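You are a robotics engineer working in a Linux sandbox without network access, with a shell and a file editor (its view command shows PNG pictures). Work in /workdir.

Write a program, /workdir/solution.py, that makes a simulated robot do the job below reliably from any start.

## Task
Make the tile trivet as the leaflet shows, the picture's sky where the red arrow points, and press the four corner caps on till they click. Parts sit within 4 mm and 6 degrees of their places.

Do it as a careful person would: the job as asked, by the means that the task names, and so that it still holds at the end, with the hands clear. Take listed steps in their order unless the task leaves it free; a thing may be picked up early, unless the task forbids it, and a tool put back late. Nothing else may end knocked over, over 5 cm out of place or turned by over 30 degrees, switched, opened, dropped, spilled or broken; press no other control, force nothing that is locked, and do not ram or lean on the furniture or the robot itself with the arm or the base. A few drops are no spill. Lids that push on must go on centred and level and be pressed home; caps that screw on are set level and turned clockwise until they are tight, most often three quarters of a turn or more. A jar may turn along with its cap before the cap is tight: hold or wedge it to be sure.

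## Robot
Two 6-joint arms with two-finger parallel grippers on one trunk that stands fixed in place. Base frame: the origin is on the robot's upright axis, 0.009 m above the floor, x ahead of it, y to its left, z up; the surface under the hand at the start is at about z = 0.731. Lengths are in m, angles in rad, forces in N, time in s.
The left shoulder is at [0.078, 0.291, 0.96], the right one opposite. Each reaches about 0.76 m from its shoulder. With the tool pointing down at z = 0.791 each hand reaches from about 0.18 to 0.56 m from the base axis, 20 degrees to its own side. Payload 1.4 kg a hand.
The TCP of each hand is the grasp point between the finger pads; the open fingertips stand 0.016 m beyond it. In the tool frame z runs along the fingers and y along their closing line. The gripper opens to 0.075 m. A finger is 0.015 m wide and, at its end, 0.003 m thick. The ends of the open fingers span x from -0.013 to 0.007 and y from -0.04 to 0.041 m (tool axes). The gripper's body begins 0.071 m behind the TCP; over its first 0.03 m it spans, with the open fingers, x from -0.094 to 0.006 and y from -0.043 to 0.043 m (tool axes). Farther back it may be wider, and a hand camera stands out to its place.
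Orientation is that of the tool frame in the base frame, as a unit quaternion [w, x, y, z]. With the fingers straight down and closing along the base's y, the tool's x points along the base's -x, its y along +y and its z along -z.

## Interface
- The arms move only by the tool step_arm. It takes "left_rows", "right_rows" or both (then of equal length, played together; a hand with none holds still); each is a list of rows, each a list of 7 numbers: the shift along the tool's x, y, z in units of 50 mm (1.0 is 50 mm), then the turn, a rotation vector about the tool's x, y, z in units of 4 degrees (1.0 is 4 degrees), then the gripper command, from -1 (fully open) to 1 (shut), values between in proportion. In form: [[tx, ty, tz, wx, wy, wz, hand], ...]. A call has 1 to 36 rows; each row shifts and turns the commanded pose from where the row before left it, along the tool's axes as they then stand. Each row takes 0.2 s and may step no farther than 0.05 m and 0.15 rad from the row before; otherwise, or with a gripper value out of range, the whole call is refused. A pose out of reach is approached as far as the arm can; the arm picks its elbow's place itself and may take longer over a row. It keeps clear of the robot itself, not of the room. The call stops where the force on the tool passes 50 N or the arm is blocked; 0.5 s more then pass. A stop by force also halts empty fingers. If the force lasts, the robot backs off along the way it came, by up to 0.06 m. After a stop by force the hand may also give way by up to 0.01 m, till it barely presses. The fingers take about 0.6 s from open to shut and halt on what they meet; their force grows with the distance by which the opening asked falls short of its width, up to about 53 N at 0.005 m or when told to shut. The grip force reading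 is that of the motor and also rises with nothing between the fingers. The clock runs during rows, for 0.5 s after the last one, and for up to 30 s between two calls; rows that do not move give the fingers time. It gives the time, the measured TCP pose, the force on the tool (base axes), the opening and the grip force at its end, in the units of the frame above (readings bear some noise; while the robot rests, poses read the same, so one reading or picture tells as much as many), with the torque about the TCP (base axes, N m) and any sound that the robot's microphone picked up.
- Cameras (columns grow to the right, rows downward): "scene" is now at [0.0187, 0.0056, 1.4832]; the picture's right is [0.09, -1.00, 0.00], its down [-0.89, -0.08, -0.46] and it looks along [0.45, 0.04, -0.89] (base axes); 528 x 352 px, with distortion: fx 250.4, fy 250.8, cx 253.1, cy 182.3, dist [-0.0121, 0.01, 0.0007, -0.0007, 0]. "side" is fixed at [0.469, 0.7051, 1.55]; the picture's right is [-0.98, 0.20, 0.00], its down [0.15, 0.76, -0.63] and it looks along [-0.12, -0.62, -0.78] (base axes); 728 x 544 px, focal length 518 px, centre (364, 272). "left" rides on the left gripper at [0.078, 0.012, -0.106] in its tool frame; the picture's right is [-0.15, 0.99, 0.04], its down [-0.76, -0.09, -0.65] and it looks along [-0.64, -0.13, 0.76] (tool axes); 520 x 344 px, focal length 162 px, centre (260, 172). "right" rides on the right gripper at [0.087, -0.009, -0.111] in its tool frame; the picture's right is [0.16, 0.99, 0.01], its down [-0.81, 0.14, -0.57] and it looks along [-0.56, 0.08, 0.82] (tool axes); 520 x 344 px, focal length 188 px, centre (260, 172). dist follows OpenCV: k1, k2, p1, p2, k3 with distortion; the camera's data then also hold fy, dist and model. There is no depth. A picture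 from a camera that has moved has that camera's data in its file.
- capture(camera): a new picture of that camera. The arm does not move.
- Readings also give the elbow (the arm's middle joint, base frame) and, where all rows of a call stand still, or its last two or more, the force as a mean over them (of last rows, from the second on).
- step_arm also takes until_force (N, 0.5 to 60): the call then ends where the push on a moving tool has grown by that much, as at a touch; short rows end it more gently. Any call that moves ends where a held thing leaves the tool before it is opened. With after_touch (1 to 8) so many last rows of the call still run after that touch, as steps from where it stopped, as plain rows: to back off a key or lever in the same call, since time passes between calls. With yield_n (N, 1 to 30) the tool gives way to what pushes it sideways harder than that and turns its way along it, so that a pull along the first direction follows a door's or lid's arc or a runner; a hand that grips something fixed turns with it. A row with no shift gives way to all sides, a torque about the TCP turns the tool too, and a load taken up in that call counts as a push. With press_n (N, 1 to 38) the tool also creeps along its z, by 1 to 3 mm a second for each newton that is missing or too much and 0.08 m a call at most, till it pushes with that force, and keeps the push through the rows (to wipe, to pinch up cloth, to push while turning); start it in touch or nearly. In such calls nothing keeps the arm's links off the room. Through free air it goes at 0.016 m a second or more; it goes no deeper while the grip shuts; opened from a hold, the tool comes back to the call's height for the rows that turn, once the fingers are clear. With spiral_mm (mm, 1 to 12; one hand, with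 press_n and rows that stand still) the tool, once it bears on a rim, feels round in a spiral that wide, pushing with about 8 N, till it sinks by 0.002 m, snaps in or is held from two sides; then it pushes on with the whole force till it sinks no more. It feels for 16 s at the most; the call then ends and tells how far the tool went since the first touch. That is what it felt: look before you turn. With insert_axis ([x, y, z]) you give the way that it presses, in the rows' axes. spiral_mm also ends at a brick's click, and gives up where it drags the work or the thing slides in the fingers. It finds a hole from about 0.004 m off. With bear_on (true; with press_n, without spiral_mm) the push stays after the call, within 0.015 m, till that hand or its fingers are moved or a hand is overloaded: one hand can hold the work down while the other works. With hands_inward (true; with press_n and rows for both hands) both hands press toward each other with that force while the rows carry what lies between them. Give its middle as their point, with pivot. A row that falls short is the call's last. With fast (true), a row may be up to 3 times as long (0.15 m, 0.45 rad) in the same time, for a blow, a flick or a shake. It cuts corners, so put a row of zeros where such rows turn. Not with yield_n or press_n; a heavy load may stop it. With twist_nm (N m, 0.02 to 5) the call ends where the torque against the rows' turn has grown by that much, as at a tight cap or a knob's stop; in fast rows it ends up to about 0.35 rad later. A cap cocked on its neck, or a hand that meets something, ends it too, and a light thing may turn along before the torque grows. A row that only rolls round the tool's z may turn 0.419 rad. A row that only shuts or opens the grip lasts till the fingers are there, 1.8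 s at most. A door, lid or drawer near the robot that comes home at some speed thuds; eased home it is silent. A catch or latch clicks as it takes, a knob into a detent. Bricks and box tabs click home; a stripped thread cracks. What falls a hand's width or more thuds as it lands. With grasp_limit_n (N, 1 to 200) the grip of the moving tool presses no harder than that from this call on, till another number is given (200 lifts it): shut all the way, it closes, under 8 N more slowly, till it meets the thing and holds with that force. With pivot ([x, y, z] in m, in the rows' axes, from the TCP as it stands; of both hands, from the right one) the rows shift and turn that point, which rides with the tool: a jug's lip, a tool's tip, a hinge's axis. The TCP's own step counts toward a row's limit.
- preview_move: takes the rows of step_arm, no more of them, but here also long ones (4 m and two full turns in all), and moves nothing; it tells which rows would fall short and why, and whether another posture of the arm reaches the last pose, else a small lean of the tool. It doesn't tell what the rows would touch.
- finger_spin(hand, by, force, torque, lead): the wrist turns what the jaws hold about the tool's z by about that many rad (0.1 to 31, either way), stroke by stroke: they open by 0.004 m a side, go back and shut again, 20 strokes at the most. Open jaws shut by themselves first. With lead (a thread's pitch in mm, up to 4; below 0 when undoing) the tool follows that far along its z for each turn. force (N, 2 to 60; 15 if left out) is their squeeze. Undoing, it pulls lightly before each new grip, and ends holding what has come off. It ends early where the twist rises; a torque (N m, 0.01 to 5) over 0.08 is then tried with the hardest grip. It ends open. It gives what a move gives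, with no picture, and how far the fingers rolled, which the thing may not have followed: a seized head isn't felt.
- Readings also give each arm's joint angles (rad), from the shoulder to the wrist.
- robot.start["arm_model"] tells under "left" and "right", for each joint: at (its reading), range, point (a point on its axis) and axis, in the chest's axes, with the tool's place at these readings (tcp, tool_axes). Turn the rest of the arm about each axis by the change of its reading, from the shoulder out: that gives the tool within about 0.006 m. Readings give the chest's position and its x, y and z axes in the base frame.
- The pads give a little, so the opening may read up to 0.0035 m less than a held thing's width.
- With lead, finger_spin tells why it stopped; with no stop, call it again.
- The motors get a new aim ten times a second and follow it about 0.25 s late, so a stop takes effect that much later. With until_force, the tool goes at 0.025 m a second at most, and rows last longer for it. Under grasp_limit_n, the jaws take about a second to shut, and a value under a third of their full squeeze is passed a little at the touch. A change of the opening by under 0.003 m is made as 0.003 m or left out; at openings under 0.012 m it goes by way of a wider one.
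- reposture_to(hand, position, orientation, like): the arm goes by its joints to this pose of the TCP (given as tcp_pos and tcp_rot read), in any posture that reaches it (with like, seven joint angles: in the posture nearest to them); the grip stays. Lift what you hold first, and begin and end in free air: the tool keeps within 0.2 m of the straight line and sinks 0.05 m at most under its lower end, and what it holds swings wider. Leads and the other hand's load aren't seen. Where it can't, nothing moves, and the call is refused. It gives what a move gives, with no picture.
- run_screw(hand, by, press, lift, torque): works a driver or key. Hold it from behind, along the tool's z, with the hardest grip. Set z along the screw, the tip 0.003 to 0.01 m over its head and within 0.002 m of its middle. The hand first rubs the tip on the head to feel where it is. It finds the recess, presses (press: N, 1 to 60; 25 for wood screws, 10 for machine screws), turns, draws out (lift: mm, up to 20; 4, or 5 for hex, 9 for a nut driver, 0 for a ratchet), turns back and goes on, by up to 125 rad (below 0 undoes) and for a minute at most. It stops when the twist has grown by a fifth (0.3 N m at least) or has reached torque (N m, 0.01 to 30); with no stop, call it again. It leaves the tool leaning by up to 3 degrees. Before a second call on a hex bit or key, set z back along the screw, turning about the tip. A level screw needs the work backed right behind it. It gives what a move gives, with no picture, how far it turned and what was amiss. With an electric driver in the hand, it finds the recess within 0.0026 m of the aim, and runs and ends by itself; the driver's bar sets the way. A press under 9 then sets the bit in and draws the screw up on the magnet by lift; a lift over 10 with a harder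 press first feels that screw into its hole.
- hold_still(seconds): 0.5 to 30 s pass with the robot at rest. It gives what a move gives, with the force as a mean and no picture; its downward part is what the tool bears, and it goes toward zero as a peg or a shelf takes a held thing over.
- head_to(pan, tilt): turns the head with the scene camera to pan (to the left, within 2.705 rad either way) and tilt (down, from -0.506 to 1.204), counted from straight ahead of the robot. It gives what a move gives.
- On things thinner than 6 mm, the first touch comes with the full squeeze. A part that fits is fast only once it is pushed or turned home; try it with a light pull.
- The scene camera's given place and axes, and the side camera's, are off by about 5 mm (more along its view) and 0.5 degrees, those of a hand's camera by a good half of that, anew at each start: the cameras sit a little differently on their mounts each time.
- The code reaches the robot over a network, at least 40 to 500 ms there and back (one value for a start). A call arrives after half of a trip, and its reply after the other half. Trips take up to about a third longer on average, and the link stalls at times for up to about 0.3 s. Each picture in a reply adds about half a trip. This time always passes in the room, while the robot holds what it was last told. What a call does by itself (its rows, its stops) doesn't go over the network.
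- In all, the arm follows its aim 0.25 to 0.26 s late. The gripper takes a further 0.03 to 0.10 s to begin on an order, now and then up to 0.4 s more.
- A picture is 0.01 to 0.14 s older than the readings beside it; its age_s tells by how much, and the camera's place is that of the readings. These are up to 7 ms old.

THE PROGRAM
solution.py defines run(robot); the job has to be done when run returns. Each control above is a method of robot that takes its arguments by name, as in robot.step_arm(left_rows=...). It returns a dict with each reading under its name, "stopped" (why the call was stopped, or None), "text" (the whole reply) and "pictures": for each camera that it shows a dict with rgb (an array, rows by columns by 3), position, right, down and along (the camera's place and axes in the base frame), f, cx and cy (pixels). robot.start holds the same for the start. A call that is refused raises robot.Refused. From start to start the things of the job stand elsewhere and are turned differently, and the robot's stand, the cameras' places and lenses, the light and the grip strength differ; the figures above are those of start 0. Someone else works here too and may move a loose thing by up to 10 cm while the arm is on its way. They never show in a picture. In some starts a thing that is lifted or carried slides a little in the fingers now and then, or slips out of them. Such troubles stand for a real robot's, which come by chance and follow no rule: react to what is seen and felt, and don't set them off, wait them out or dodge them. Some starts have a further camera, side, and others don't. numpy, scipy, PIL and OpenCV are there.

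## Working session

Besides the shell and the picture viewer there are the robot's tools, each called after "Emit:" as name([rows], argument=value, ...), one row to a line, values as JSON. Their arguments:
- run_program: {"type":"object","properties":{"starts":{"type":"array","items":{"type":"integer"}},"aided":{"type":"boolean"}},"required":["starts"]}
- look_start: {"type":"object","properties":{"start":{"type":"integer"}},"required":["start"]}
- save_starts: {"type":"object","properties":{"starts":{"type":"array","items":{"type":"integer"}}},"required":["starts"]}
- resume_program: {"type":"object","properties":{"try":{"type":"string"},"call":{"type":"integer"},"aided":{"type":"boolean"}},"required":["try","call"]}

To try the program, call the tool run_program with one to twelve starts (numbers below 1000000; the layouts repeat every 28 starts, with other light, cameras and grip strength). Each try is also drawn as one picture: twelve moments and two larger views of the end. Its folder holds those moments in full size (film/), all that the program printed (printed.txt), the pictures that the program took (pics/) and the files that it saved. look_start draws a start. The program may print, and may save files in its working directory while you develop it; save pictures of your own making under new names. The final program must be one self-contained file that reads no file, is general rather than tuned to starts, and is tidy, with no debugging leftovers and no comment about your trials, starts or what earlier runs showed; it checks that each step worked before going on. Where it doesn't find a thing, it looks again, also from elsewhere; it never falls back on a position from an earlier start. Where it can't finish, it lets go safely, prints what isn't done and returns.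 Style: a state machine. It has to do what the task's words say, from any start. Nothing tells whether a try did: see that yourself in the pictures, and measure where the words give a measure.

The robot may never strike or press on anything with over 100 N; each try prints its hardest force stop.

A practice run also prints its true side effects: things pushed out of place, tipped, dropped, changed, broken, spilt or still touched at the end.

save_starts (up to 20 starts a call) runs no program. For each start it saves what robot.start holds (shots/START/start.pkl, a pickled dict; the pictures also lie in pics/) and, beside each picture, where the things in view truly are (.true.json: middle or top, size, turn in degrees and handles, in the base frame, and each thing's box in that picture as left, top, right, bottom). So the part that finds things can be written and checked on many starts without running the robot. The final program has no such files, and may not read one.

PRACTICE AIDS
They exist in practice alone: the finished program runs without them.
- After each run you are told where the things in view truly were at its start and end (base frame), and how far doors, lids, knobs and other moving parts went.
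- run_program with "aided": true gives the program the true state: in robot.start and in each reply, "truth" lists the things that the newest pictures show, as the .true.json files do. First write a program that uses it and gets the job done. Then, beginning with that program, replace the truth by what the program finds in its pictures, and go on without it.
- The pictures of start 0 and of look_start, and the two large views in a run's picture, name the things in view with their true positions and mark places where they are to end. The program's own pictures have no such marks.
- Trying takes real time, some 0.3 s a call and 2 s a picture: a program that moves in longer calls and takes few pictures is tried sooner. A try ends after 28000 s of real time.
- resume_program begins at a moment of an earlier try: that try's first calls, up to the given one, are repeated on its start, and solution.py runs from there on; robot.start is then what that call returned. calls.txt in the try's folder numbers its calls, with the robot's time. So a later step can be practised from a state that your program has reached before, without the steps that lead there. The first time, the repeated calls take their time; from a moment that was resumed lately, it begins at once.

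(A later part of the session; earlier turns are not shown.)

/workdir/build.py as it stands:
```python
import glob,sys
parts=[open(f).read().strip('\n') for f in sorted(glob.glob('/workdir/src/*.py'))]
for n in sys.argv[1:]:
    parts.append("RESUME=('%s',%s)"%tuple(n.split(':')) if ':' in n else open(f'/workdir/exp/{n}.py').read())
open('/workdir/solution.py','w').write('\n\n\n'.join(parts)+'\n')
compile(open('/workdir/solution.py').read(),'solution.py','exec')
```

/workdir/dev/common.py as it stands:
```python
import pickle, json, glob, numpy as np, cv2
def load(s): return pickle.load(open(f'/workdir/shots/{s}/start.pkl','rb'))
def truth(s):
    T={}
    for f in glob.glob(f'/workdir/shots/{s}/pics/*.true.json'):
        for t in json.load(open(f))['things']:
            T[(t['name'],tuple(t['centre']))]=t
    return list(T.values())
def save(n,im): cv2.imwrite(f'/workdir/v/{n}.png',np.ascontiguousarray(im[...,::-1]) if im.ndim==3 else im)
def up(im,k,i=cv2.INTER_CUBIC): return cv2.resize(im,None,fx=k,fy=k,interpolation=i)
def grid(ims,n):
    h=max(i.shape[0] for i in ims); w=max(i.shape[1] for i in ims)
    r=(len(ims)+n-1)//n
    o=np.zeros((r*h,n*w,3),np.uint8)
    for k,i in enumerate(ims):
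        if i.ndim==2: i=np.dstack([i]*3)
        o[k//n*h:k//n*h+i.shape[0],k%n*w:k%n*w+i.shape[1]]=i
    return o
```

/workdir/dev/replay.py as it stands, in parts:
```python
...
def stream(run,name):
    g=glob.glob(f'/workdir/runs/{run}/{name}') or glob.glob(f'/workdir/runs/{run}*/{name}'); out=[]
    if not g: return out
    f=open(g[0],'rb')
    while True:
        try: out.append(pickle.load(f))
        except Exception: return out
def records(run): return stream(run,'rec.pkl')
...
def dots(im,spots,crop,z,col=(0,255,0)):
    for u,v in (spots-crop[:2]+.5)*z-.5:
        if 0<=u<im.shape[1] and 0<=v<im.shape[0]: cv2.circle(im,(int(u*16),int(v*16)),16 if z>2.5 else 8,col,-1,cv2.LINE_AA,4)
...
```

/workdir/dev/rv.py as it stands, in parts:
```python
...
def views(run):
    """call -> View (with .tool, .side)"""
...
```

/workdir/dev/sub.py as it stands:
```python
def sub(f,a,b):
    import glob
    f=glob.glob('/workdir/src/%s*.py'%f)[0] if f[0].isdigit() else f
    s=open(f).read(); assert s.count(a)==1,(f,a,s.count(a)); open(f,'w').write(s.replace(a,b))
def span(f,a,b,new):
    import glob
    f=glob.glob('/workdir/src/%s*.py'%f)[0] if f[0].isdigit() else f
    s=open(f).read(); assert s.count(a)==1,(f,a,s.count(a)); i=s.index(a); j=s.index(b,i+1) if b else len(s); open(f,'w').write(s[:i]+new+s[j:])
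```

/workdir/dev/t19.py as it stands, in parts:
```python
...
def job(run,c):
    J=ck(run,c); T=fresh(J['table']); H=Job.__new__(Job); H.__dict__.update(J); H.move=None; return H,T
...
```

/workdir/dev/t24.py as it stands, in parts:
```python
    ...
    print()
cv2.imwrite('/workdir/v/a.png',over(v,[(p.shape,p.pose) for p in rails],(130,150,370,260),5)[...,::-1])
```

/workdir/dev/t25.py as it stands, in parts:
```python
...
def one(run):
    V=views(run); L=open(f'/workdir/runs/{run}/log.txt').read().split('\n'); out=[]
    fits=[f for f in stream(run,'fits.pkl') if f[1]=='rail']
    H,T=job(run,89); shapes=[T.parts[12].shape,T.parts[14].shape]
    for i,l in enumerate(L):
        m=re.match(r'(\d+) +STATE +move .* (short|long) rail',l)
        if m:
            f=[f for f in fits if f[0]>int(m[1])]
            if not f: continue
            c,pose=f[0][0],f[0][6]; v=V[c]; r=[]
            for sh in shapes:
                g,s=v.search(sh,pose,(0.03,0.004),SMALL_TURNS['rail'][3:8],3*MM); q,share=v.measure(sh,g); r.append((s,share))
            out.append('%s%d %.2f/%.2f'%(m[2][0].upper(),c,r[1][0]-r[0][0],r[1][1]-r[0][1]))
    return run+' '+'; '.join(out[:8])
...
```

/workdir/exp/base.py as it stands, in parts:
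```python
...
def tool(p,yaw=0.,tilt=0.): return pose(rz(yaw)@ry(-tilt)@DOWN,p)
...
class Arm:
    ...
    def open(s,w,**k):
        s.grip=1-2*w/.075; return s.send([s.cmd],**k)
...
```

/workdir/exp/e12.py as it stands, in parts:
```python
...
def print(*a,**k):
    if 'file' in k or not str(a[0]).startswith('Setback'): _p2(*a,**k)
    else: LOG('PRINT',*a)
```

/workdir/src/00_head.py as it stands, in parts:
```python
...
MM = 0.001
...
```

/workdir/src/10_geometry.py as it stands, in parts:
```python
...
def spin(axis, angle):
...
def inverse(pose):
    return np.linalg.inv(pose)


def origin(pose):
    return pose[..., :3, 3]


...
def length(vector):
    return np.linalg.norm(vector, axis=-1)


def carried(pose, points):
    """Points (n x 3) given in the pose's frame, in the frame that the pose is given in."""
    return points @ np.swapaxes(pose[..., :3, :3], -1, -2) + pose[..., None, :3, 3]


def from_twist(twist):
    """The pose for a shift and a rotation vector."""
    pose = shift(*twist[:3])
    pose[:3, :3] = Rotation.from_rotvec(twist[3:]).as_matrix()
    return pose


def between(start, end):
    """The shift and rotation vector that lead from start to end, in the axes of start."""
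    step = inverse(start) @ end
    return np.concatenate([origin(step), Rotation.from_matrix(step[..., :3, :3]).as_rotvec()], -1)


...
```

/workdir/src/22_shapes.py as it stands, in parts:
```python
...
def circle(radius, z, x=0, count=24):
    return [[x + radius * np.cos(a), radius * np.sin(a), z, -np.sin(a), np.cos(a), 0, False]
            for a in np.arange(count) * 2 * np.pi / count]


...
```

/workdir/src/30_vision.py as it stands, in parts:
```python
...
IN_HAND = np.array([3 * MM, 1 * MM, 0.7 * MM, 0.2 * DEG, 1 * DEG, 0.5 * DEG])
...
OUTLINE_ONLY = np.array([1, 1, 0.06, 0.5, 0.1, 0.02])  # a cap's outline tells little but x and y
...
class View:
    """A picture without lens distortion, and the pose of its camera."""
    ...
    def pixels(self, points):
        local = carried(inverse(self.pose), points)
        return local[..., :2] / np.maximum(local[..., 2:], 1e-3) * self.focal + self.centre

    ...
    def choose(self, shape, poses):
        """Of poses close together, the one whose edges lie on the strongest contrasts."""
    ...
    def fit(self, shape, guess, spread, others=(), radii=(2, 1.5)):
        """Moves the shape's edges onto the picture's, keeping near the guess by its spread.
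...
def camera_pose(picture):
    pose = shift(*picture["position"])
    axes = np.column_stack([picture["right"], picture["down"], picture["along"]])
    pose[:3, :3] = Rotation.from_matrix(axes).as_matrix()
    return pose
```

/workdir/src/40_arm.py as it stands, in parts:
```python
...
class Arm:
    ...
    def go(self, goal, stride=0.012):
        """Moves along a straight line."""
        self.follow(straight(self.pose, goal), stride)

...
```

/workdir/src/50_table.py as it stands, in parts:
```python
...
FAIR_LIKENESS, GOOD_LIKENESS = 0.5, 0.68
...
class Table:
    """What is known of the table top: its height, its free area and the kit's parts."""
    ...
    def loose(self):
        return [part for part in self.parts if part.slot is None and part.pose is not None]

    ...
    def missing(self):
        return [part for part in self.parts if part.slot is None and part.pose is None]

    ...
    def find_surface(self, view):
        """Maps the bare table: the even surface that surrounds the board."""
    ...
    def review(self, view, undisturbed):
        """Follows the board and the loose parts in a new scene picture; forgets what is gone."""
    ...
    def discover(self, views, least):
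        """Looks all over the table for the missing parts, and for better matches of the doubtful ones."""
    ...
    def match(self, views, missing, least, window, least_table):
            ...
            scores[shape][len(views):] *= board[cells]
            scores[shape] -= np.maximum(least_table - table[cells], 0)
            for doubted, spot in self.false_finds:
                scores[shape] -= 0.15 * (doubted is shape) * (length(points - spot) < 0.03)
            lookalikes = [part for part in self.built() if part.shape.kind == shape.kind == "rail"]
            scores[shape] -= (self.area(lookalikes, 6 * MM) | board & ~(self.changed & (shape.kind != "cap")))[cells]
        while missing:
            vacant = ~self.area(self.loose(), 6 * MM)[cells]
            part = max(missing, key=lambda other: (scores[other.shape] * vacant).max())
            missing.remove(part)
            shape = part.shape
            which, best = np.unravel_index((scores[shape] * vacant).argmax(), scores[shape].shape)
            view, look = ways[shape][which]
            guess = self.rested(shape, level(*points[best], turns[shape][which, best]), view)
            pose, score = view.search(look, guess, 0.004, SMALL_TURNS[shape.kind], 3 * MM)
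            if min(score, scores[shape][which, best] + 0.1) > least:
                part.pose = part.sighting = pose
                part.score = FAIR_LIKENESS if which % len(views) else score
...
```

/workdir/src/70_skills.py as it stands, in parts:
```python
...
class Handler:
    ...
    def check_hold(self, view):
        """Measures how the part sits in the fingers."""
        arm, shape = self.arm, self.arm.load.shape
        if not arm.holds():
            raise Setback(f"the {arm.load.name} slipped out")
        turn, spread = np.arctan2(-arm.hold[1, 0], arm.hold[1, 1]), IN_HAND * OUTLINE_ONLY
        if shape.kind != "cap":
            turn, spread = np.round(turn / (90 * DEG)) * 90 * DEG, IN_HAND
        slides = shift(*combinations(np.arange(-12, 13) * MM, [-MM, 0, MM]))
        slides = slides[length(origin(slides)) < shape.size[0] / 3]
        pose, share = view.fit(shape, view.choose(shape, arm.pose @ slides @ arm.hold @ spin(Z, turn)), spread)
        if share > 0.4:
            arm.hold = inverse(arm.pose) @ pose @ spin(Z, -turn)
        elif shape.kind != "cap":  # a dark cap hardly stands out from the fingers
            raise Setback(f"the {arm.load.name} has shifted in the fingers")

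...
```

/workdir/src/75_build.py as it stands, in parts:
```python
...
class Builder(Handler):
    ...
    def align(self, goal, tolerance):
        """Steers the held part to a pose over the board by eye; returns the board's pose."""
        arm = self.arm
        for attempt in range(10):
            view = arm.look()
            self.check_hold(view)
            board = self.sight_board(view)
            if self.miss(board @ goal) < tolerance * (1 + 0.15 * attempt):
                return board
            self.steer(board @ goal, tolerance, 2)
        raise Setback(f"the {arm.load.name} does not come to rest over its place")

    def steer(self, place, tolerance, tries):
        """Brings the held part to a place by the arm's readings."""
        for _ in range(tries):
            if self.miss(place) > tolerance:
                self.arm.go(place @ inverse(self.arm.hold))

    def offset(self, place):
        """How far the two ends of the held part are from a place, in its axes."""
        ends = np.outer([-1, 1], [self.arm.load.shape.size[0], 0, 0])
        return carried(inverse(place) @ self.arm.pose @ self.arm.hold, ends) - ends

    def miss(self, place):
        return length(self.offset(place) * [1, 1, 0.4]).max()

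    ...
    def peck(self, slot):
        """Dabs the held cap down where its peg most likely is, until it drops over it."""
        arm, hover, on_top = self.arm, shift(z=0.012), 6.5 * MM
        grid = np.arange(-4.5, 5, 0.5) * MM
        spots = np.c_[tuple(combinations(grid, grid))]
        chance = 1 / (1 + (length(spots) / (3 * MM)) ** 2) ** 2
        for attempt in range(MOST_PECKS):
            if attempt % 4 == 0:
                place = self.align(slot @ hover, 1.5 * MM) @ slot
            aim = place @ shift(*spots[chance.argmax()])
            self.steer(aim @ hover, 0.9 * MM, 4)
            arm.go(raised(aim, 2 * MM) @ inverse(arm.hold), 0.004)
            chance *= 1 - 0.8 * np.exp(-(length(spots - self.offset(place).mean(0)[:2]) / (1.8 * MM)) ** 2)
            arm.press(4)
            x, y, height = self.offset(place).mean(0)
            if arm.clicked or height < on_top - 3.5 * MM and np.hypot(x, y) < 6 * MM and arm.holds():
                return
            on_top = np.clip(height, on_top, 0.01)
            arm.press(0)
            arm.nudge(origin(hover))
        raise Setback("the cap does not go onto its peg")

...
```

```bash
cd /workdir/dev && python - <<'E'
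from sub import *
sub('50','''            part = max(missing, key=lambda other: (scores[other.shape] * vacant).max())
''','''            # Long rails go first, since most of one also matches a short rail.
            part = max(missing, key=lambda other: (scores[other.shape] * vacant).max()
                       + 0.1 * (other.name == "long rail"))
''')
E
cd ..; for a in "031_start48 966 995" "031_start49 385 411" "031_start54 203 232"; do echo == $a; ./lg $a 'fit board|offset|travel' | awk '/travel/{print} /fit board/{s=$NF; getline; print $0,s}' | cut -c1-80 | tr '\n' ';'; echo; done; ./lg 031_start54 945 971 'nudge|offset' | cut -c1-60 | tr '\n' ';'; ./lg 031_start54 880 1040 MISPL
```

```text
== 031_start48 966 995
966 offset [-0.7 3.6 14.5 -0.7 3.8 14.9] 0.92;969 offset [-1.2 -4.8 4.1 -1.3 -3.7 -1.1] 0.88;972 offset [1.5 3.9 -1.3 1.5 3.9 0.1] 0.87;975 offset [-1.5 -0.8 -2.7 -1.5 -2.9 -1] 0.81;978 offset [2.3 0.8 0 2.3 2.6 0.5] 0.91;981 offset [1.6 -4.3 6.2 1.6 -3.7 6.8] 0.92;984 offset [0.1 2.5 -2.2 0.1 3.5 -3.4] 0.88;987 offset [0.8 -4.3 4.9 0.8 -4.6 3.2] 0.86;990 fit board [0.2 -0.4 1.2 -0.5 0.3 0.5] 0.59 0.66;993 offset [-0.6 -4.5 3.7 -0.7 -3.6 -3] 0.83;
== 031_start49 385 411
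386 offset [8.1 2.2 -4.6 8.1 1.7 -5.4] 0.81;389 fit board [-0.2 0.1 0 -0.5 -0.4 -0.2] 0.29 0.75;392 offset [-3.3 -2.3 -1.5 -3.3 -2.4 -0.5] 0.83;395 offset [-3.5 0.7 1.9 -3.5 0.5 1.4] 0.81;398 offset [-5.1 -2.3 0.5 -5.1 -2.2 -0.4] 0.82;401 offset [0.4 4.2 0.8 0.4 3.9 0.8] 0.81;403 offset [8.8 0.7 -3.6 8.8 1 -4.2] 0.82;406 offset [-3.2 -2.4 0.7 -3.2 -2.2 2.4] 0.86;409 offset [-3.3 1.2 2.9 -3.3 1.2 2.4] 0.81;
== 031_start54 203 232
204 offset [0.9 -3.2 16.1 0.9 -4.6 16.8] 0.95;206 offset [-0.5 0.7 0.5 -0.5 1.7 1.8] 0.92;209 offset [-1.3 3.1 5 -1.3 3.8 3.1] 0.92;212 offset [0.2 1.8 2.2 0.2 1.4 0.8] 0.93;215 offset [-1.6 -1 0 -1.6 -0.9 0.9] 0.89;218 offset [0.6 2.5 2.3 0.6 3.3 1.3] 0.93;221 offset [-0.9 0.1 0.5 -0.9 -1.6 -0.6] 0.91;224 offset [1.6 0.6 -1.2 1.6 1.3 0.4] 0.9;227 offset [0.8 -0.8 -1.5 0.8 -2.6 -0.9] 0.92;230 offset [-0.8 4.5 5.5 -0.9 5.5 6.4] 0.94;
945 offset [-0.6 -0.1 -0.4 -0.6 -0.1 -0.3];946 offset [-1 0.2 -0.1 -1 0.3 -0.2];947 offset [-1 0.1 16.4 -1 0.2 16.3];947 offset [-1 0.1 16.4 -1 0.2 16.3];948 offset [-0.2 -0.2 3.1 -0.2 -0.1 3.2];949 offset [-0.2 -1.2 4.5 -0.2 -1.1 4.6];949 offset [-0.2 -1.2 4.5 -0.2 -1.1 4.6];950 offset [0.1 -0.9 -0.6 0.1 -1.1 -0.5];951 offset [-0.8 -1.4 -0.5 -0.8 -1.5 -0.5];951 offset [-0.8 -1.4 -0.5 -0.8 -1.5 -0.5];952 offset [0.1 -0.7 -0.6 0.1 -0.8 -0.9];953 offset [0.8 -0.4 -0.9 0.8 -0.6 -1.1];954 nudge [2.5 -8.7 0] -> [-0.1 -2.1 1.1] [0.6 1.5 -0.5] [-1;955 nudge [19.2 5.5 0] -> [8.8 3 0.4] [1.4 0 -0.1] [-3.4 2.5;955 offset [1.9 7.7 3.5 1.9 7.1 2.1];956 nudge [-19.2 -5.5 0] -> [-3.5 -1.3 0] [-2.4 0 -0.2] [-0.;957 nudge [-1.1 3.8 0] -> [-0.2 0.2 -0.6] [-0.3 -1 0.3] [1.1;958 nudge [19.2 5.5 0] -> [4.4 1.9 0.2] [3 0.2 0.3] [-4.5 1.;958 offset [1.7 8.7 2.9 1.7 7.8 2.1];959 nudge [-19.2 -5.5 0] -> [-4.3 -1.7 -0.4] [-2.9 -0.3 -0.3;960 nudge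 [-0.5 1.9 0] -> [-0.1 0 0] [0 -0.2 0.1] [1.4 0 0.8;961 nudge [19.2 5.5 0] -> [4.3 1.8 0.5] [2.6 0.2 0.3] [-0.7 ;961 offset [1.6 8.7 2.9 1.6 7.8 2.4];962 nudge [-19.2 -5.5 0] -> [-3.4 -1.6 -0.5] [-2.4 -0.2 -0.2;963 nudge [-0.5 1.9 0] -> [-0.2 0.1 -0.2] [0 -0.2 0.2] [1.5 ;964 nudge [19.2 5.5 0] -> [3.6 1.5 0.3] [2.5 0.5 -0.1] [-2.7;964 offset [1.6 8.7 2.5 1.6 7.8 1.9];965 nudge [-19.2 -5.5 0] -> [-3.5 -1.7 0.4] [-2.4 -0.2 0] [1;966 nudge [1.6 -5.8 0] -> [-0.5 -0.6 -0.5] [-0.3 0.9 -0.6] [;967 nudge [19.2 5.5 0] -> [3.5 1.2 0.8] [2.7 0.4 0] [-3.5 3.;967 offset [2.2 7.6 3.5 2.2 7.2 2];968 nudge [-19.2 -5.5 0] -> [-3.2 -1.1 0] [-2.4 -0.3 0.2] [1;969 nudge [1.1 -3.8 0] -> [-0.5 -0.6 -0.6] [0.1 0.7 -0.5] [-;970 nudge [19.2 5.5 0] -> [3.7 1.1 1] [2.2 0.4 0] [-5 4.3 3.;970 offset [2.6 7.4 4.2 2.5 7.2 2];971 nudge [-19.2 -5.5 0] -> [-3.3 -1 -0.7] [-2.2 -0.4 0.1] [;924 MISPL tile 3 of row 3 [-0.4 -0.2 -0.7] 0.91
988 MISPL tile 1 of row 1 [-0.8 1.2 0.1] 0.96
988 MISPL tile 2 of row 1 [0.1 0.9 0] 0.96
988 MISPL tile 3 of row 1 [0.1 1 0.2] 0.94
988 MISPL tile 4 of row 1 [0.3 0.8 -0.1] 0.92
988 MISPL tile 1 of row 2 [-0.8 -0.7 0.7] 0.96
988 MISPL tile 2 of row 2 [0 0 0] 0.94
988 MISPL tile 3 of row 2 [-0.1 -1 -0.3] 0.9
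988 MISPL tile 4 of row 2 [0.3 -0.6 -2] 0.9
988 MISPL tile 1 of row 3 [-1.5 0 0] 0.92
988 MISPL tile 2 of row 3 [0.5 -0.2 -0.1] 0.94
988 MISPL tile 3 of row 3 [0.2 -0.1 -0.7] 0.95
1029 MISPL tile 4 of row 3 [-0.2 0.1 -0.3] 0.8
1037 MISPL tile 1 of row 1 [-0.9 1.5 0] 0.96
1037 MISPL tile 2 of row 1 [0 1.5 0] 0.96
1037 MISPL tile 3 of row 1 [0.1 1.1 -0.2] 0.94
1037 MISPL tile 4 of row 1 [0.2 0.6 -0.3] 0.92
1037 MISPL tile 1 of row 2 [-1 4 0.1] 0.96
1037 MISPL tile 2 of row 2 [0 0 0] 0.94
1037 MISPL tile 3 of row 2 [0.1 0.9 1] 0.9
1037 MISPL tile 4 of row 2 [-0.1 -1.2 -0.1] 0.92
1037 MISPL tile 1 of row 3 [-1.8 -0.1 0.1] 0.92
1037 MISPL tile 2 of row 3 [0.6 -0.2 0.1] 0.94
1037 MISPL tile 3 of row 3 [0.4 -0.2 -1.4] 0.94
1037 MISPL tile 4 of row 3 [-0.1 -0.5 -0.8] 0.84
```

```bash
cd /workdir; ./lg 031_start48 960 990 ' go |travel|fit rail' | cut -c1-90; ./lg 031_start49 380 404 ' go |travel|fit tile' | cut -c1-90;  ./lg 031_start54 200 222 ' go |travel' | cut -c1-90
```

```text
960 go [0.5 -1.3 -0.2] left [0.3 0.8 0.8] [0.1 0 0.2]
962 go [0 0 20] left [0.8 0.9 1.7] [0 -0.2 -0.1]
963 fit rail [-0.2 -0.6 0.1 0 0.4 -0.1] 0.81
963 travel right [353.3 63.7 809.3] [0.9 1.1 0.8 1.1 0 0.4]
965 go [-1.1 -3.1 1.3] left [2.5 1.8 0.7] [0.3 -0.4 0.1]
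966 fit rail [0.3 0.1 -0.3 0.1 -0.5 0] 0.91
967 go [3.7 -0.1 -14.7] left [-2.5 0.3 -4] [-0.1 0.4 -0.3]
968 go [-2.5 0.3 -4] left [-2 -0.9 -1] [-0.3 0.1 0]
969 fit rail [-0.7 0 0.7 0 1.4 0.3] 0.73
970 go [-4.1 1.9 -2.4] left [2 1 1.8] [-0.1 -0.3 0.1]
971 go [2 1 1.8] left [1.7 -0.8 0.7] [0.1 0.1 0.1]
972 fit rail [0.3 -0.6 -0.3 0 -0.4 -0.2] 0.7
973 go [3.5 -2.2 0.9] left [-2 0.1 -0.6] [0 0.3 -0.2]
974 go [-2 0.1 -0.6] left [-0.4 1.7 1.2] [0.1 -0.2 -0.2]
975 fit rail [0.4 0.1 -0.1 0 -0.6 -0.1] 0.79
976 go [-1.1 1.9 2.1] left [1.7 -1.5 -0.2] [0 0.1 0.1]
977 go [1.7 -1.5 -0.2] left [0.5 -2.1 0] [0 0 0.4]
978 fit rail [0.2 0.1 -0.1 0 -0.1 0.1] 0.82
979 go [0.8 -2.5 -0.2] left [0.5 4.1 2.5] [0.1 -0.6 -0.4]
980 go [0.5 4.1 2.5] left [-3.7 -2.7 -6.1] [-0.3 0.8 0.1]
981 fit rail [-0.2 -0.2 0.4 -0.1 0.6 0] 0.54
982 go [-4.3 -0.6 -6.4] left [2.5 0.7 2.7] [0.2 -0.6 0.4]
983 go [2.5 0.7 2.7] left [1.9 1 2.7] [0.1 -0.4 0.1]
984 fit rail [0.3 0 0 0 -0.1 0] 0.89
985 go [2.7 -0.8 2.6] left [-1.6 0.9 -0.8] [0 0.5 -0.5]
986 go [-1.6 0.9 -0.8] left [-3.1 -0.7 -3.3] [-0.2 0.5 -0.3]
987 fit rail [-0.7 0.2 0.6 -0.1 0.9 0.2] 0.53
988 go [-4.4 0.1 -4.4] left [3.5 0.1 1.6] [0.1 -0.7 0.5]
989 go [3.5 0.1 1.6] left [-0.7 0.3 0.1] [0.1 0.3 -0.3]
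990 fit rail [0.4 -0.1 -0.4 0 -1 -0.2] 0.87
380 fit tile [0.3 -0.1 -0.2 0 1.1 0] 0.97
381 go [-2 -6.7 -1.7] left [1 0.3 1] [0.2 -0.3 0.1]
382 fit tile [-0.2 -0.5 -0.1 0 0.2 0.1] 0.97
383 fit tile [0 0 0 0 0.1 0.1] 0.97
384 go [0.9 0 -15.5] left [-1.8 1.1 -3.9] [-0.3 0.4 -0.1]
385 go [-1.8 1.1 -3.9] left [-0.2 1.7 3.3] [0.2 -0.3 -0.5]
386 fit tile [-0.2 0.6 0.2 0 -1.1 -0.1] 0.73
387 go [0.3 8.7 5] left [3 1.9 0] [-0.1 -0.4 0.2]
388 go [3 1.9 0] left [3 1.2 1.2] [0.4 -0.9 0]
389 fit tile [-0.1 -0.3 0 0 -0.2 0] 0.71
390 go [2.7 2.9 0.9] left [1.8 2.8 0.6] [0.5 -1.1 -0.2]
391 go [1.8 2.8 0.6] left [1.8 2.2 2.2] [0 -0.3 -0.2]
392 fit tile [-0.1 0.2 0 0 0.6 0.1] 0.77
393 go [1.3 -4.2 0.8] left [-1.1 -2 0.3] [0.1 0.4 0.2]
394 go [-1.1 -2 0.3] left [-2.2 -2.1 -2] [-0.3 0.8 -0.1]
395 fit tile [0.2 0 -0.1 0 0.4 0] 0.83
396 go [-1.3 -3 -1.6] left [-2.3 -1.6 -3.4] [-0.2 0.5 0.2]
397 go [-2.3 -1.6 -3.4] left [-1.6 -1.6 0.4] [-0.4 0.6 -0.1]
398 fit tile [-0.1 -0.3 0 0 -0.4 -0.1] 0.8
399 go [0.9 -5.2 0.1] left [-2 -3 -1.6] [-0.1 0.6 0]
400 go [-2 -3 -1.6] left [-1.3 -0.5 -0.4] [-0.1 0.1 -0.1]
401 fit tile [-0.5 0 0 0 0.2 0.1] 0.91
402 go [-3.7 1.4 -0.8] left [0.7 0.6 1] [0 0.1 0.3]
403 fit tile [-0.2 0 0.2 0 -0.7 -0.1] 0.7
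404 go [1.7 8.9 3.9] left [3.5 2.9 1.6] [0.2 -1.1 0.1]
200 travel right [523.7 -16.5 815.3] [0.4 1.2 0.7 1.2 0.2 -1.8]
202 go [1.8 2.3 5.2] left [-3.9 -0.4 -5.1] [0.8 -0.1 0.1]
203 go [-3.9 -0.4 -5.1] left [1 -0.4 -0.6] [0 -0.1 -0.2]
205 go [3.3 1.8 -16.3] left [-0.5 0.1 -0.6] [-0.4 0.2 -0.2]
207 go [-1 -0.9 -1] left [1.6 -0.1 4.4] [-0.3 0 0.3]
208 go [1.6 -0.1 4.4] left [-2.2 -1.6 -4.5] [0.8 -0.2 0]
210 go [-2.6 -1.9 -4.4] left [0.7 2 0.1] [-0.2 0.2 -0.2]
211 go [0.7 2 0.1] left [-1.1 -0.6 -1.3] [0.2 -0.2 0]
213 go [-1.6 -0.1 -1.8] left [0.5 -1.1 0.8] [0 0.2 0.3]
214 go [0.5 -1.1 0.8] left [0.3 -1.1 -0.8] [0 -0.1 0.1]
216 go [1.4 -1.3 -0.3] left [1.3 2.7 3.3] [-0.4 0.1 -0.3]
217 go [1.3 2.7 3.3] left [-2 0.7 -1.2] [0.1 -0.1 0.1]
219 go [-2.8 0 -2] left [1.8 -1.1 1.1] [-0.2 0.1 0.2]
220 go [1.8 -1.1 1.1] left [0.7 -0.8 -0.3] [0.2 0 -0.2]
222 go [0.7 -0.7 -0.1] left [-1.7 -0.1 -1.5] [0.2 -0.2 0]
```

```bash
cd /workdir; ./lg 031_start49 370 411 'fit board|search board|travel' | cut -c1-90 | tr '\n' ';'; cd dev; cat > t26.py <<'E'
from t19 import *
run=sys.argv[1]; cs=list(map(int,sys.argv[2:]))
V=views(run); fits=stream(run,'fits.pkl'); ims=[]
for c in cs:
    im=V[c].rgb.astype(np.uint8)[:260,60:460]; im=up(im,2)
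    for kind,col in ('board',(0,255,0)),('tile',(255,0,255)),('rail',(255,0,255)),('cap',(255,0,255)):
        for f in [f for f in fits if f[0]==c and f[1]==kind][-1:]: dots(im,f[2][f[3]],np.array([60,0,0,0]),2,col)
    cv2.putText(im,str(c),(4,16),0,.55,(255,255,0),2); ims.append(im)
cv2.imwrite('/workdir/v/a.png',np.hstack(ims)[...,::-1])
E
python t26.py 031_start49 383 386
```

```text
375 travel right [478.5 48.9 817.8] [0.7 1.1 0.7 1 0.2 0.5];378 fit board [-0.7 -0.2 -0.1 0.1 0.1 -0.7] 0.86;380 fit board [-0.3 0.2 0.3 0.1 0.2 -0.6] 0.88;382 fit board [0.4 0.4 0.3 0.1 0.2 -0.6] 0.81;383 fit board [0 0 0.3 0.1 0.2 -0.5] 0.82;386 fit board [0.4 0.4 -0.2 0 0.1 0.1] 0.81;389 fit board [0.2 -0.4 -0.4 0 0.2 -0.4] 0.75;389 search board [-2 6 6] 0.55;389 fit board [-0.2 0.1 0 -0.5 -0.4 -0.2] 0.29;392 fit board [-0.5 0 0.6 0.1 0.4 -0.6] 0.83;395 fit board [0.4 0.1 0.9 0.1 0.3 -0.5] 0.81;398 fit board [0.3 -0.1 0.7 0.1 0.2 -0.4] 0.82;401 fit board [-0.5 -0.5 0.2 0.1 0.1 -0.3] 0.81;403 fit board [-0.5 -0.4 0.7 0.1 0.2 0] 0.82;406 fit board [-0.5 0.9 0 0.1 0.3 -0.5] 0.86;409 fit board [-0.9 0.5 0 0.1 0.1 0] 0.81;
```

View /workdir/v/a.png

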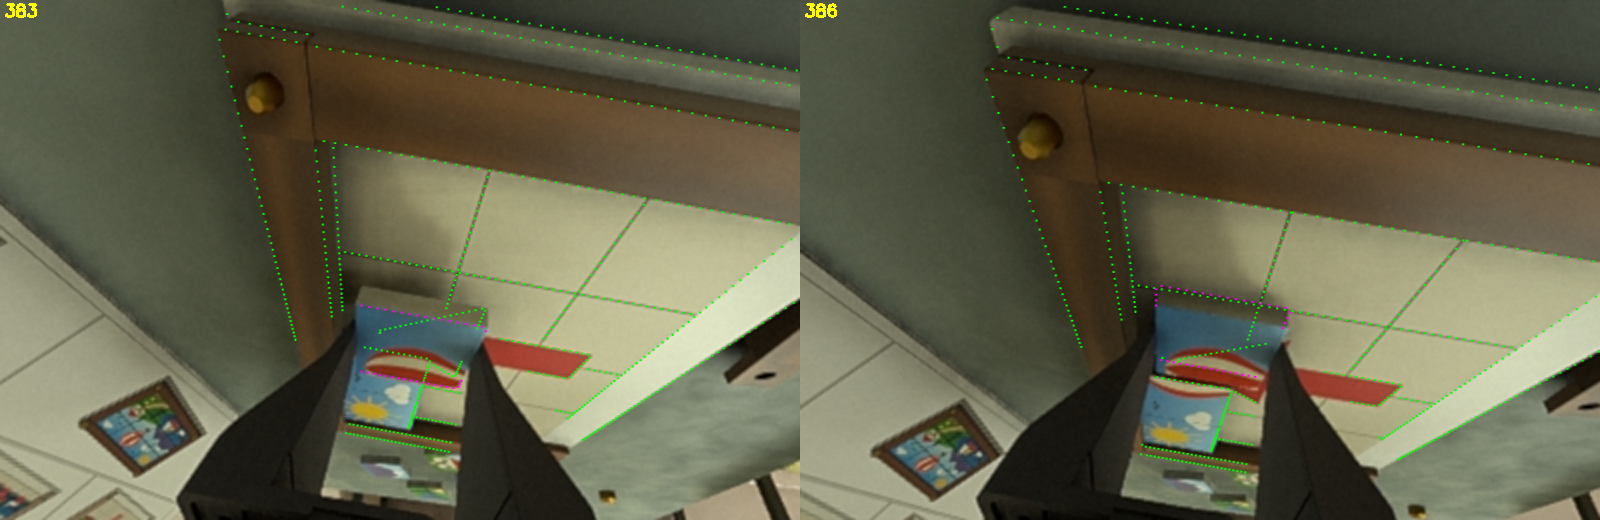

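```bash
cd /workdir/dev; cat > t27.py <<'E'
from t19 import *
def one(run):
    V=views(run); H,T=job(run,89); out=[]; hold=None; N=0
    shapes={round(p.shape.size[0],5):p.shape for p in T.parts}
    last=-99
    for f in stream(run,'fits.pkl'):
        c,kind=f[:2]
        if kind=='board' or c not in V: 
            if c in V and V[c].side=='scene': hold=None
            continue
        v=V[c]
        if v.side=='scene': continue
        sh=shapes[round(f[8][0],5)]
        if not sh.thinnest-4*MM<v.width<2*sh.size[1]+2*MM: hold=None; continue
        h=inverse(v.tool)@f[6]
        if hold is not None:
            N+=1; d=length(origin(h)-origin(hold))
            if d>2.5*MM:
                p,s=v.fit(sh,v.tool@hold,IN_HAND*(OUTLINE_ONLY if kind=='cap' else 1)); q,s2=v.fit(sh,f[5],IN_HAND*(OUTLINE_ONLY if kind=='cap' else 1))
                out.append('%d %s %.0fmm %.2f old %.0fmm %.2f'%(c,kind,d/MM,s2,length(origin(inverse(v.tool)@p)-origin(hold))/MM,s))
        hold=h
    return run+' %d '%N+'; '.join(out)
from multiprocessing import Pool
for o in Pool(2).map(one,[os.path.basename(r) for r in sorted(glob.glob('/workdir/runs/031*')+glob.glob('/workdir/runs/029*'))]): print(o)
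E
python t27.py 2>&1 | tail -16 | sed 's/0\././g; s/_start/_/' | cut -c1-420
```

```text
029_10 80 906 rail 4mm .62 old 1mm .63; 909 rail 5mm .73 old 0mm .65
029_11 89 404 tile 8mm .56 old 0mm .83; 407 tile 8mm .77 old 1mm .40; 1538 cap 3mm .83 old 1mm .42
029_16 73 
029_4 76 549 tile 3mm .75 old 1mm .43
029_8 75 243 tile 6mm .67 old 1mm .83; 245 tile 6mm 1.00 old 0mm .64
029_9 90 1637 cap 3mm .57 old 1mm .18; 2366 cap 3mm .64 old 1mm .59
031_45 90 652 tile 7mm .76 old 1mm .47
031_47 104 
031_48 96 
031_49 108 279 tile 8mm .92 old 1mm .53; 282 tile 8mm .64 old 0mm .87; 285 tile 7mm .90 old 1mm .55; 380 tile 7mm .97 old 1mm .78; 386 tile 7mm .73 old 1mm .81; 392 tile 7mm .77 old 1mm .61; 403 tile 8mm .70 old 1mm .82; 406 tile 8mm .86 old 1mm .72
031_52 34 978 rail 6mm .68 old 1mm .62
031_54 97 
031_68 83 758 tile 4mm .92 old 1mm .27
031_81 85 
```

```bash
cd /workdir/dev; python - <<'E'
import glob,re,numpy as np
D=[]
for f in glob.glob('/workdir/runs/031*/log.txt')+glob.glob('/workdir/runs/029*/log.txt'):
    inal=False; el=0
    for l in open(f):
        w=l.split()
        if len(w)<2: continue
        if w[1]=='travel': el=float(re.findall(r'\[([^]]*)\]',l)[1].split()[2])
        if w[1]=='align': inal=True
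        elif w[1] not in('go','fit','offset','search'): inal=False
        if inal and w[1]=='go':
            c,left=[np.array(x.split(),float) for x in re.findall(r'\[([^]]*)\]',l)[:2]]
            D.append((el,np.linalg.norm(c),1-left@c/(c@c+1e-9),np.linalg.norm(left)))
D=np.array(D)
for e0,e1 in (0,.9),(.9,1.4),(1.4,3):
    for a,b in (0,1.5),(1.5,2.5),(2.5,4),(4,7):
        m=(D[:,0]>e0)&(D[:,0]<=e1)&(D[:,1]>a)&(D[:,1]<=b); print(e1,b,m.sum(),np.round(np.percentile(D[m,2],[10,50,90]),2),np.round(np.median(D[m,3]),2),end=' | ')
    print()
from sub import *
sub('70','''        pose, share = view.fit(shape, view.choose(shape, arm.pose @ slides @ arm.hold @ spin(Z, turn)), spread)
''','''        held = arm.hold @ spin(Z, turn)
        still, slid = (view.fit(shape, guess, spread)
                       for guess in (arm.pose @ held, view.choose(shape, arm.pose @ slides @ held)))
        pose, share = slid if slid[1] > still[1] + 0.03 else still
''')
sub('75','''            self.steer(board @ goal, tolerance, 2)
''','''            self.steer(board @ goal, tolerance, (1, 0.8) if attempt < 3 else (0.6, 0.5, 0.5, 0.5))
''')
span('75','    def steer(','    def offset(','''    def steer(self, place, tolerance, gains):
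        """Brings the held part to a place by the arm's readings; a stretched arm needs low gains."""
        arm = self.arm
        for gain in gains:
            if self.miss(place) > tolerance:
                arm.go(arm.pose @ from_twist(gain * between(arm.pose, place @ inverse(arm.hold))))

''')
sub('75','self.steer(aim @ hover, 0.9 * MM, 4)','self.steer(aim @ hover, 0.9 * MM, (1, 0.8, 0.6, 0.6))')
E
cd ..; ./lg 031_start45 305 322 'search|fit|go|move' | cut -c1-80 | tr '\n' ';'; echo; ./lg 031_start48 365 400 'search|fit t|STATE m|STATE d|FOUND|PRINT|nudge' | cut -c1-90 | tr '\n' ';'; echo; ./lg 031_start49 300 330 'search|fit t|STATE m|STATE d|FOUND|PRINT' | cut -c1-90 | tr '\n' ';'
```

```text
0.9 1.5 42 [0.   1.1  2.53] 1.6 | 0.9 2.5 139 [0.23 1.05 2.15] 1.68 | 0.9 4 124 [0.39 1.11 1.85] 2.16 | 0.9 7 56 [0.53 1.06 1.81] 2.42 | 
1.4 1.5 44 [0.26 0.94 1.64] 1.33 | 1.4 2.5 113 [0.18 0.87 1.69] 1.41 | 1.4 4 96 [0.56 1.16 1.72] 1.9 | 1.4 7 15 [0.65 1.07 1.52] 1.94 | 
3 1.5 30 [-0.21  1.06  1.99] 1.27 | 3 2.5 99 [0.31 1.12 1.75] 1.36 | 3 4 59 [0.21 0.97 1.45] 1.57 | 3 7 12 [0.95 1.25 1.47] 1.88 | 
305 let_go;307 go [0 0 25] left [-0.5 0 4.5] [-0.1 0.1 0.1];309 go [1.1 -0.2 0.1] left [0 -0.2 -0.3] [0 0 -0.1];310 fit board [1.8 -0.8 0.9 0.3 0 -0.5] 0.75;310 search board [0 4 0] 0.64;310 fit board [1.7 -0.3 0.8 0.3 0 -0.5] 0.76;311 go [3.1 1.4 -7] left [0.9 1.8 -0.2] [-0.2 0.3 -0.3];312 go [0.9 1.8 -14.2] left [-1.3 -2.6 -0.5] [0.1 0.1 0.3];313 go [-1.3 -2.6 -0.5] left [0 -0.7 0.1] [0 -0.4 0];315 go [0 0 25] left [2.2 -0.7 11.3] [0.6 -0.3 -0.1];316 go [2.2 -0.7 11.3] left [-0.4 0.6 -1.4] [0 0.1 0.1];318 go [-0.3 -0.8 1.9] left [0.1 0.5 -0.5] [-0.1 -0.2 0.2];319 fit board [2.4 -0.8 0 0 0 -0.1] 0.72;319 STATE move_over tile 1 of row 1 t=491 real=525;319 STATE move 5.34 right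 tile 1 of row 1 [591.4 -423.5] 15 -> [300 -60] -120 ti;321 go [-0.3 1.9 -1.7] left [-1.2 0.2 -1.2] [-0.3 0 0.1];322 search tile [0 -6 3] 0.95;322 fit tile [0.4 -0.7 1.9 0 0 0.3] 0.94;322 let_go;
366 fit tile [0.3 -0.3 0.1 0 0.3 0] 0.83;367 nudge [2 8.8 0] -> [0.3 4.1 -1.5] [-0.1 -0.1 0.4] [-0.8 -1.8 -0.7];368 nudge [0 0 -3] -> [0.5 0.1 0.2] [0.1 0.6 -0.2] [0.7 -1.5 0.1];369 nudge [0 0 -2] -> [0.3 -0.1 -1.2] [0 0 0] [-0.7 0.4 1.3];370 nudge [0 0 -2] -> [0 0 0] [0 0 0] [-1.5 -1.1 1.2];380 nudge [25.7 -5.9 0] -> [21.2 -5.3 -0.6] [-0.8 -0.1 0.5] [-2.1 1.8 1.4];381 nudge [-10.7 2.5 0] -> [-6.3 2.1 0.3] [0.6 0.2 -0.4] [0.2 0.3 -0.3];383 search tile [0 0 0] 0.91;383 fit tile [0.5 0.7 0.2 0 0 1.3] 0.71;386 STATE move_over tile 3 of row 1 t=538 real=567;386 STATE move 5.34 left tile 3 of row 1 [626 322] 81 -> [560 320] 90 tilt -30.0;389 search tile [-16.5 -24 15] 0.0;389 fit tile [-0.2 -1.6 0.1 0 0 -0.3] 0.19;389 PRINT Setback: the tile 3 of row 1 is not where it was seen;395 FOUND 1 0.68 t3r1 609,407,0 81 0.94;395 STATE move_over tile 3 of row 1 t=553 real=580;395 STATE move 5.02 left tile 3 of row 1 [609.2 407.1] 81 -> [560 340] 90 tilt -20.0;398 search tile [0 -4.5 0] 0.9;398 fit tile [-0.3 1.6 1.2 0 0 -0.3] 0.81;400 search tile [0 -1.5 3] 0.91;400 fit tile [0 1.4 0.8 0 0 0.1] 0.89;
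309 search tile [0 0 0] 0.91;309 fit tile [0.5 0.2 0.3 0 0 0.6] 0.68;312 STATE move 0.05 left tile 2 of row 1 [306 274] 153 -> [492.3 98.2] -105 tilt -0.0;315 search tile [0 0 -3] 0.95;315 fit tile [0.5 -0.2 2 0 0 0.2] 0.88;317 search tile [-10.5 10.5 -15] 0.01;317 fit tile [0 -0.4 0 0 0 0.5] 0.06;317 PRINT Setback: the tile 2 of row 1 is not where it was seen;322 FOUND 1 0.68 t2r1 271,188,0 153 0.93;322 STATE move 0.54 left tile 2 of row 1 [271.5 188.6] 153 -> [492.2 98.2] -105 tilt 10.0;325 search tile [-1.5 0 0] 0.96;325 fit tile [0.5 0 1.6 0 0 -0.9] 0.88;327 search tile [0 1.5 0] 0.96;327 fit tile [0.3 0.3 1.5 0 0 -0.3] 0.83;
```

```bash
cd /workdir && python build.py rec; cd dev; cat lib.py; cat > t28.py <<'E'
from t19 import *
def one(run):
  try:
    H,T=job(run,1); c=min(int(os.path.basename(f)[:-4]) for f in glob.glob(f'/workdir/runs/{run}/ck/*.pkl'))
    v=None
    for n,name,k,r in records(run):
        if n>c: break
        if name=='capture' and k['camera']=='scene' and n>70 and abs(pic(r)[1]['along'][1])<.05: v=View(pic(r)[1],camera_pose(pic(r)[1])@H.scene_error)
    old=[(p.name,p.pose) for p in T.parts if p.pose is not None]
    N=Table(T.arms,T.unit/MM,T.board.pose); N.find_surface(v); N.review(v,True); N.discover([v],GOOD_LIKENESS)
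    diff=[p.name for p in N.loose() if not any(n==p.name and length(origin(q)-origin(p.pose))<.01 for n,q in old)]
    low=[(p.name,round(float(p.score),2)) for p in N.loose() if p.score<(.82 if p.shape.kind=='rail' else .72)]
    miss=[p.name for p in N.missing()]
    if diff or low or miss: return f'{run} diff {diff} low {low} miss {miss}'
  except Exception as e: return f'{run} ERR {e!r}'[:80]
from multiprocessing import Pool
R=[os.path.basename(r) for r in sorted(glob.glob('/workdir/runs/0*')) if os.path.basename(r)>'019']
print(len(R))
for o in Pool(2).map(one,R):
    if o: print(o)
E
python t28.py 2>&1 | sed -E "s/tile ([1-4]) of row ([1-3])/t\1r\2/g; s/'//g; s/(diff|low|miss) \[\]//g" | cut -c1-200
```

```text
import glob,sys,os,pickle,json,time
for _f in sorted(glob.glob('/workdir/src/*.py')): exec(compile(open(_f).read(),_f,'exec'))
from common import load,truth,save,up,grid
np.set_printoptions(precision=2,suppress=True,linewidth=200)
62
019_start1 ERR IndexError(list index out of range)
019_start11 ERR IndexError(list index out of range)
019_start12 ERR IndexError(list index out of range)
019_start14 ERR IndexError(list index out of range)
019_start2 ERR IndexError(list index out of range)
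019_start4 ERR IndexError(list index out of range)
019_start6 ERR IndexError(list index out of range)
019_start7 ERR IndexError(list index out of range)
019_start8 ERR IndexError(list index out of range)
019_start9 ERR IndexError(list index out of range)
020_start16 ERR IndexError(list index out of range)
020_start17 ERR IndexError(list index out of range)
020_start19 ERR IndexError(list index out of range)
020_start20 ERR IndexError(list index out of range)
020_start22 ERR IndexError(list index out of range)
020_start23 ERR IndexError(list index out of range)
020_start24 ERR IndexError(list index out of range)
020_start25 ERR IndexError(list index out of range)
020_start26 ERR IndexError(list index out of range)
020_start27 ERR IndexError(list index out of range)
021_start25  low [(long rail, 0.82)] 
021_start7  low [(short rail, 0.73)] 
022_start13  low [(short rail, 0.81), (short rail, 0.82), (long rail, 0.82)] 
022_start14 ERR IndexError(list index out of range)
022_start22 diff [cap] low [(short rail, 0.81), (short rail, 0.73), (long rail, 0.8)] 
022_start3  low [(t2r3, 0.69)] 
023_start13  low [(short rail, 0.82), (short rail, 0.82), (long rail, 0.81)] 
023_start22  low [(short rail, 0.8), (short rail, 0.72), (long rail, 0.82)] 
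023_start3  low [(t2r3, 0.69)] 
024_start3  low [(t2r3, 0.69)] 
025_start13  low [(short rail, 0.82)] 
026_start43  low [(short rail, 0.71)] miss [t1r2, long rail]
026_start55  low [(short rail, 0.82)] 
027_start12 ERR IndexError(list index out of range)
027_start27 ERR IndexError(list index out of range)
028_start7  low [(short rail, 0.73)] 
029_start10  low [(short rail, 0.82), (cap, 0.69)] 
029_start16  low [(short rail, 0.69)] 
030_start8 ERR IndexError(list index out of range)
030_start9 ERR IndexError(list index out of range)
031_start52 diff [short rail, long rail]  
031_start68   miss [t2r3]
```

```bash
cd /workdir/dev; cat > t29.py <<'E'
from t19 import *
ims=[]
for run in sys.argv[1:]:
    H,T=job(run,1); c=min(int(os.path.basename(f)[:-4]) for f in glob.glob(f'/workdir/runs/{run}/ck/*.pkl'))
    for n,name,k,r in records(run):
        if n>c: break
        if name=='capture' and k['camera']=='scene' and n>70 and abs(pic(r)[1]['along'][1])<.05: v=View(pic(r)[1],camera_pose(pic(r)[1])@H.scene_error)
    im=up(v.rgb.astype(np.uint8)[90:270,90:430],2)
    for p in T.loose():
        if p.shape.kind=='rail':
            e=(v.pixels(carried(p.pose,np.array([[-1,0,1],[1,0,1],[0,0,1]])*p.shape.size))-[90,90]+.5)*2
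            for q in e[:2]: cv2.circle(im,tuple(np.int32(q)),2,(0,255,0),-1)
            cv2.putText(im,'%s%.2f'%(p.name[0],p.score),tuple(np.int32(e[2]-[20,8])),0,.45,(255,255,0),1)
    ims.append(im)
cv2.imwrite('/workdir/v/a.png',np.vstack([np.hstack(ims[i:i+2]) for i in range(0,len(ims),2)])[...,::-1])
E
python t29.py 028_start7 029_start16 023_start22 026_start43
```

```text
(no output)
```

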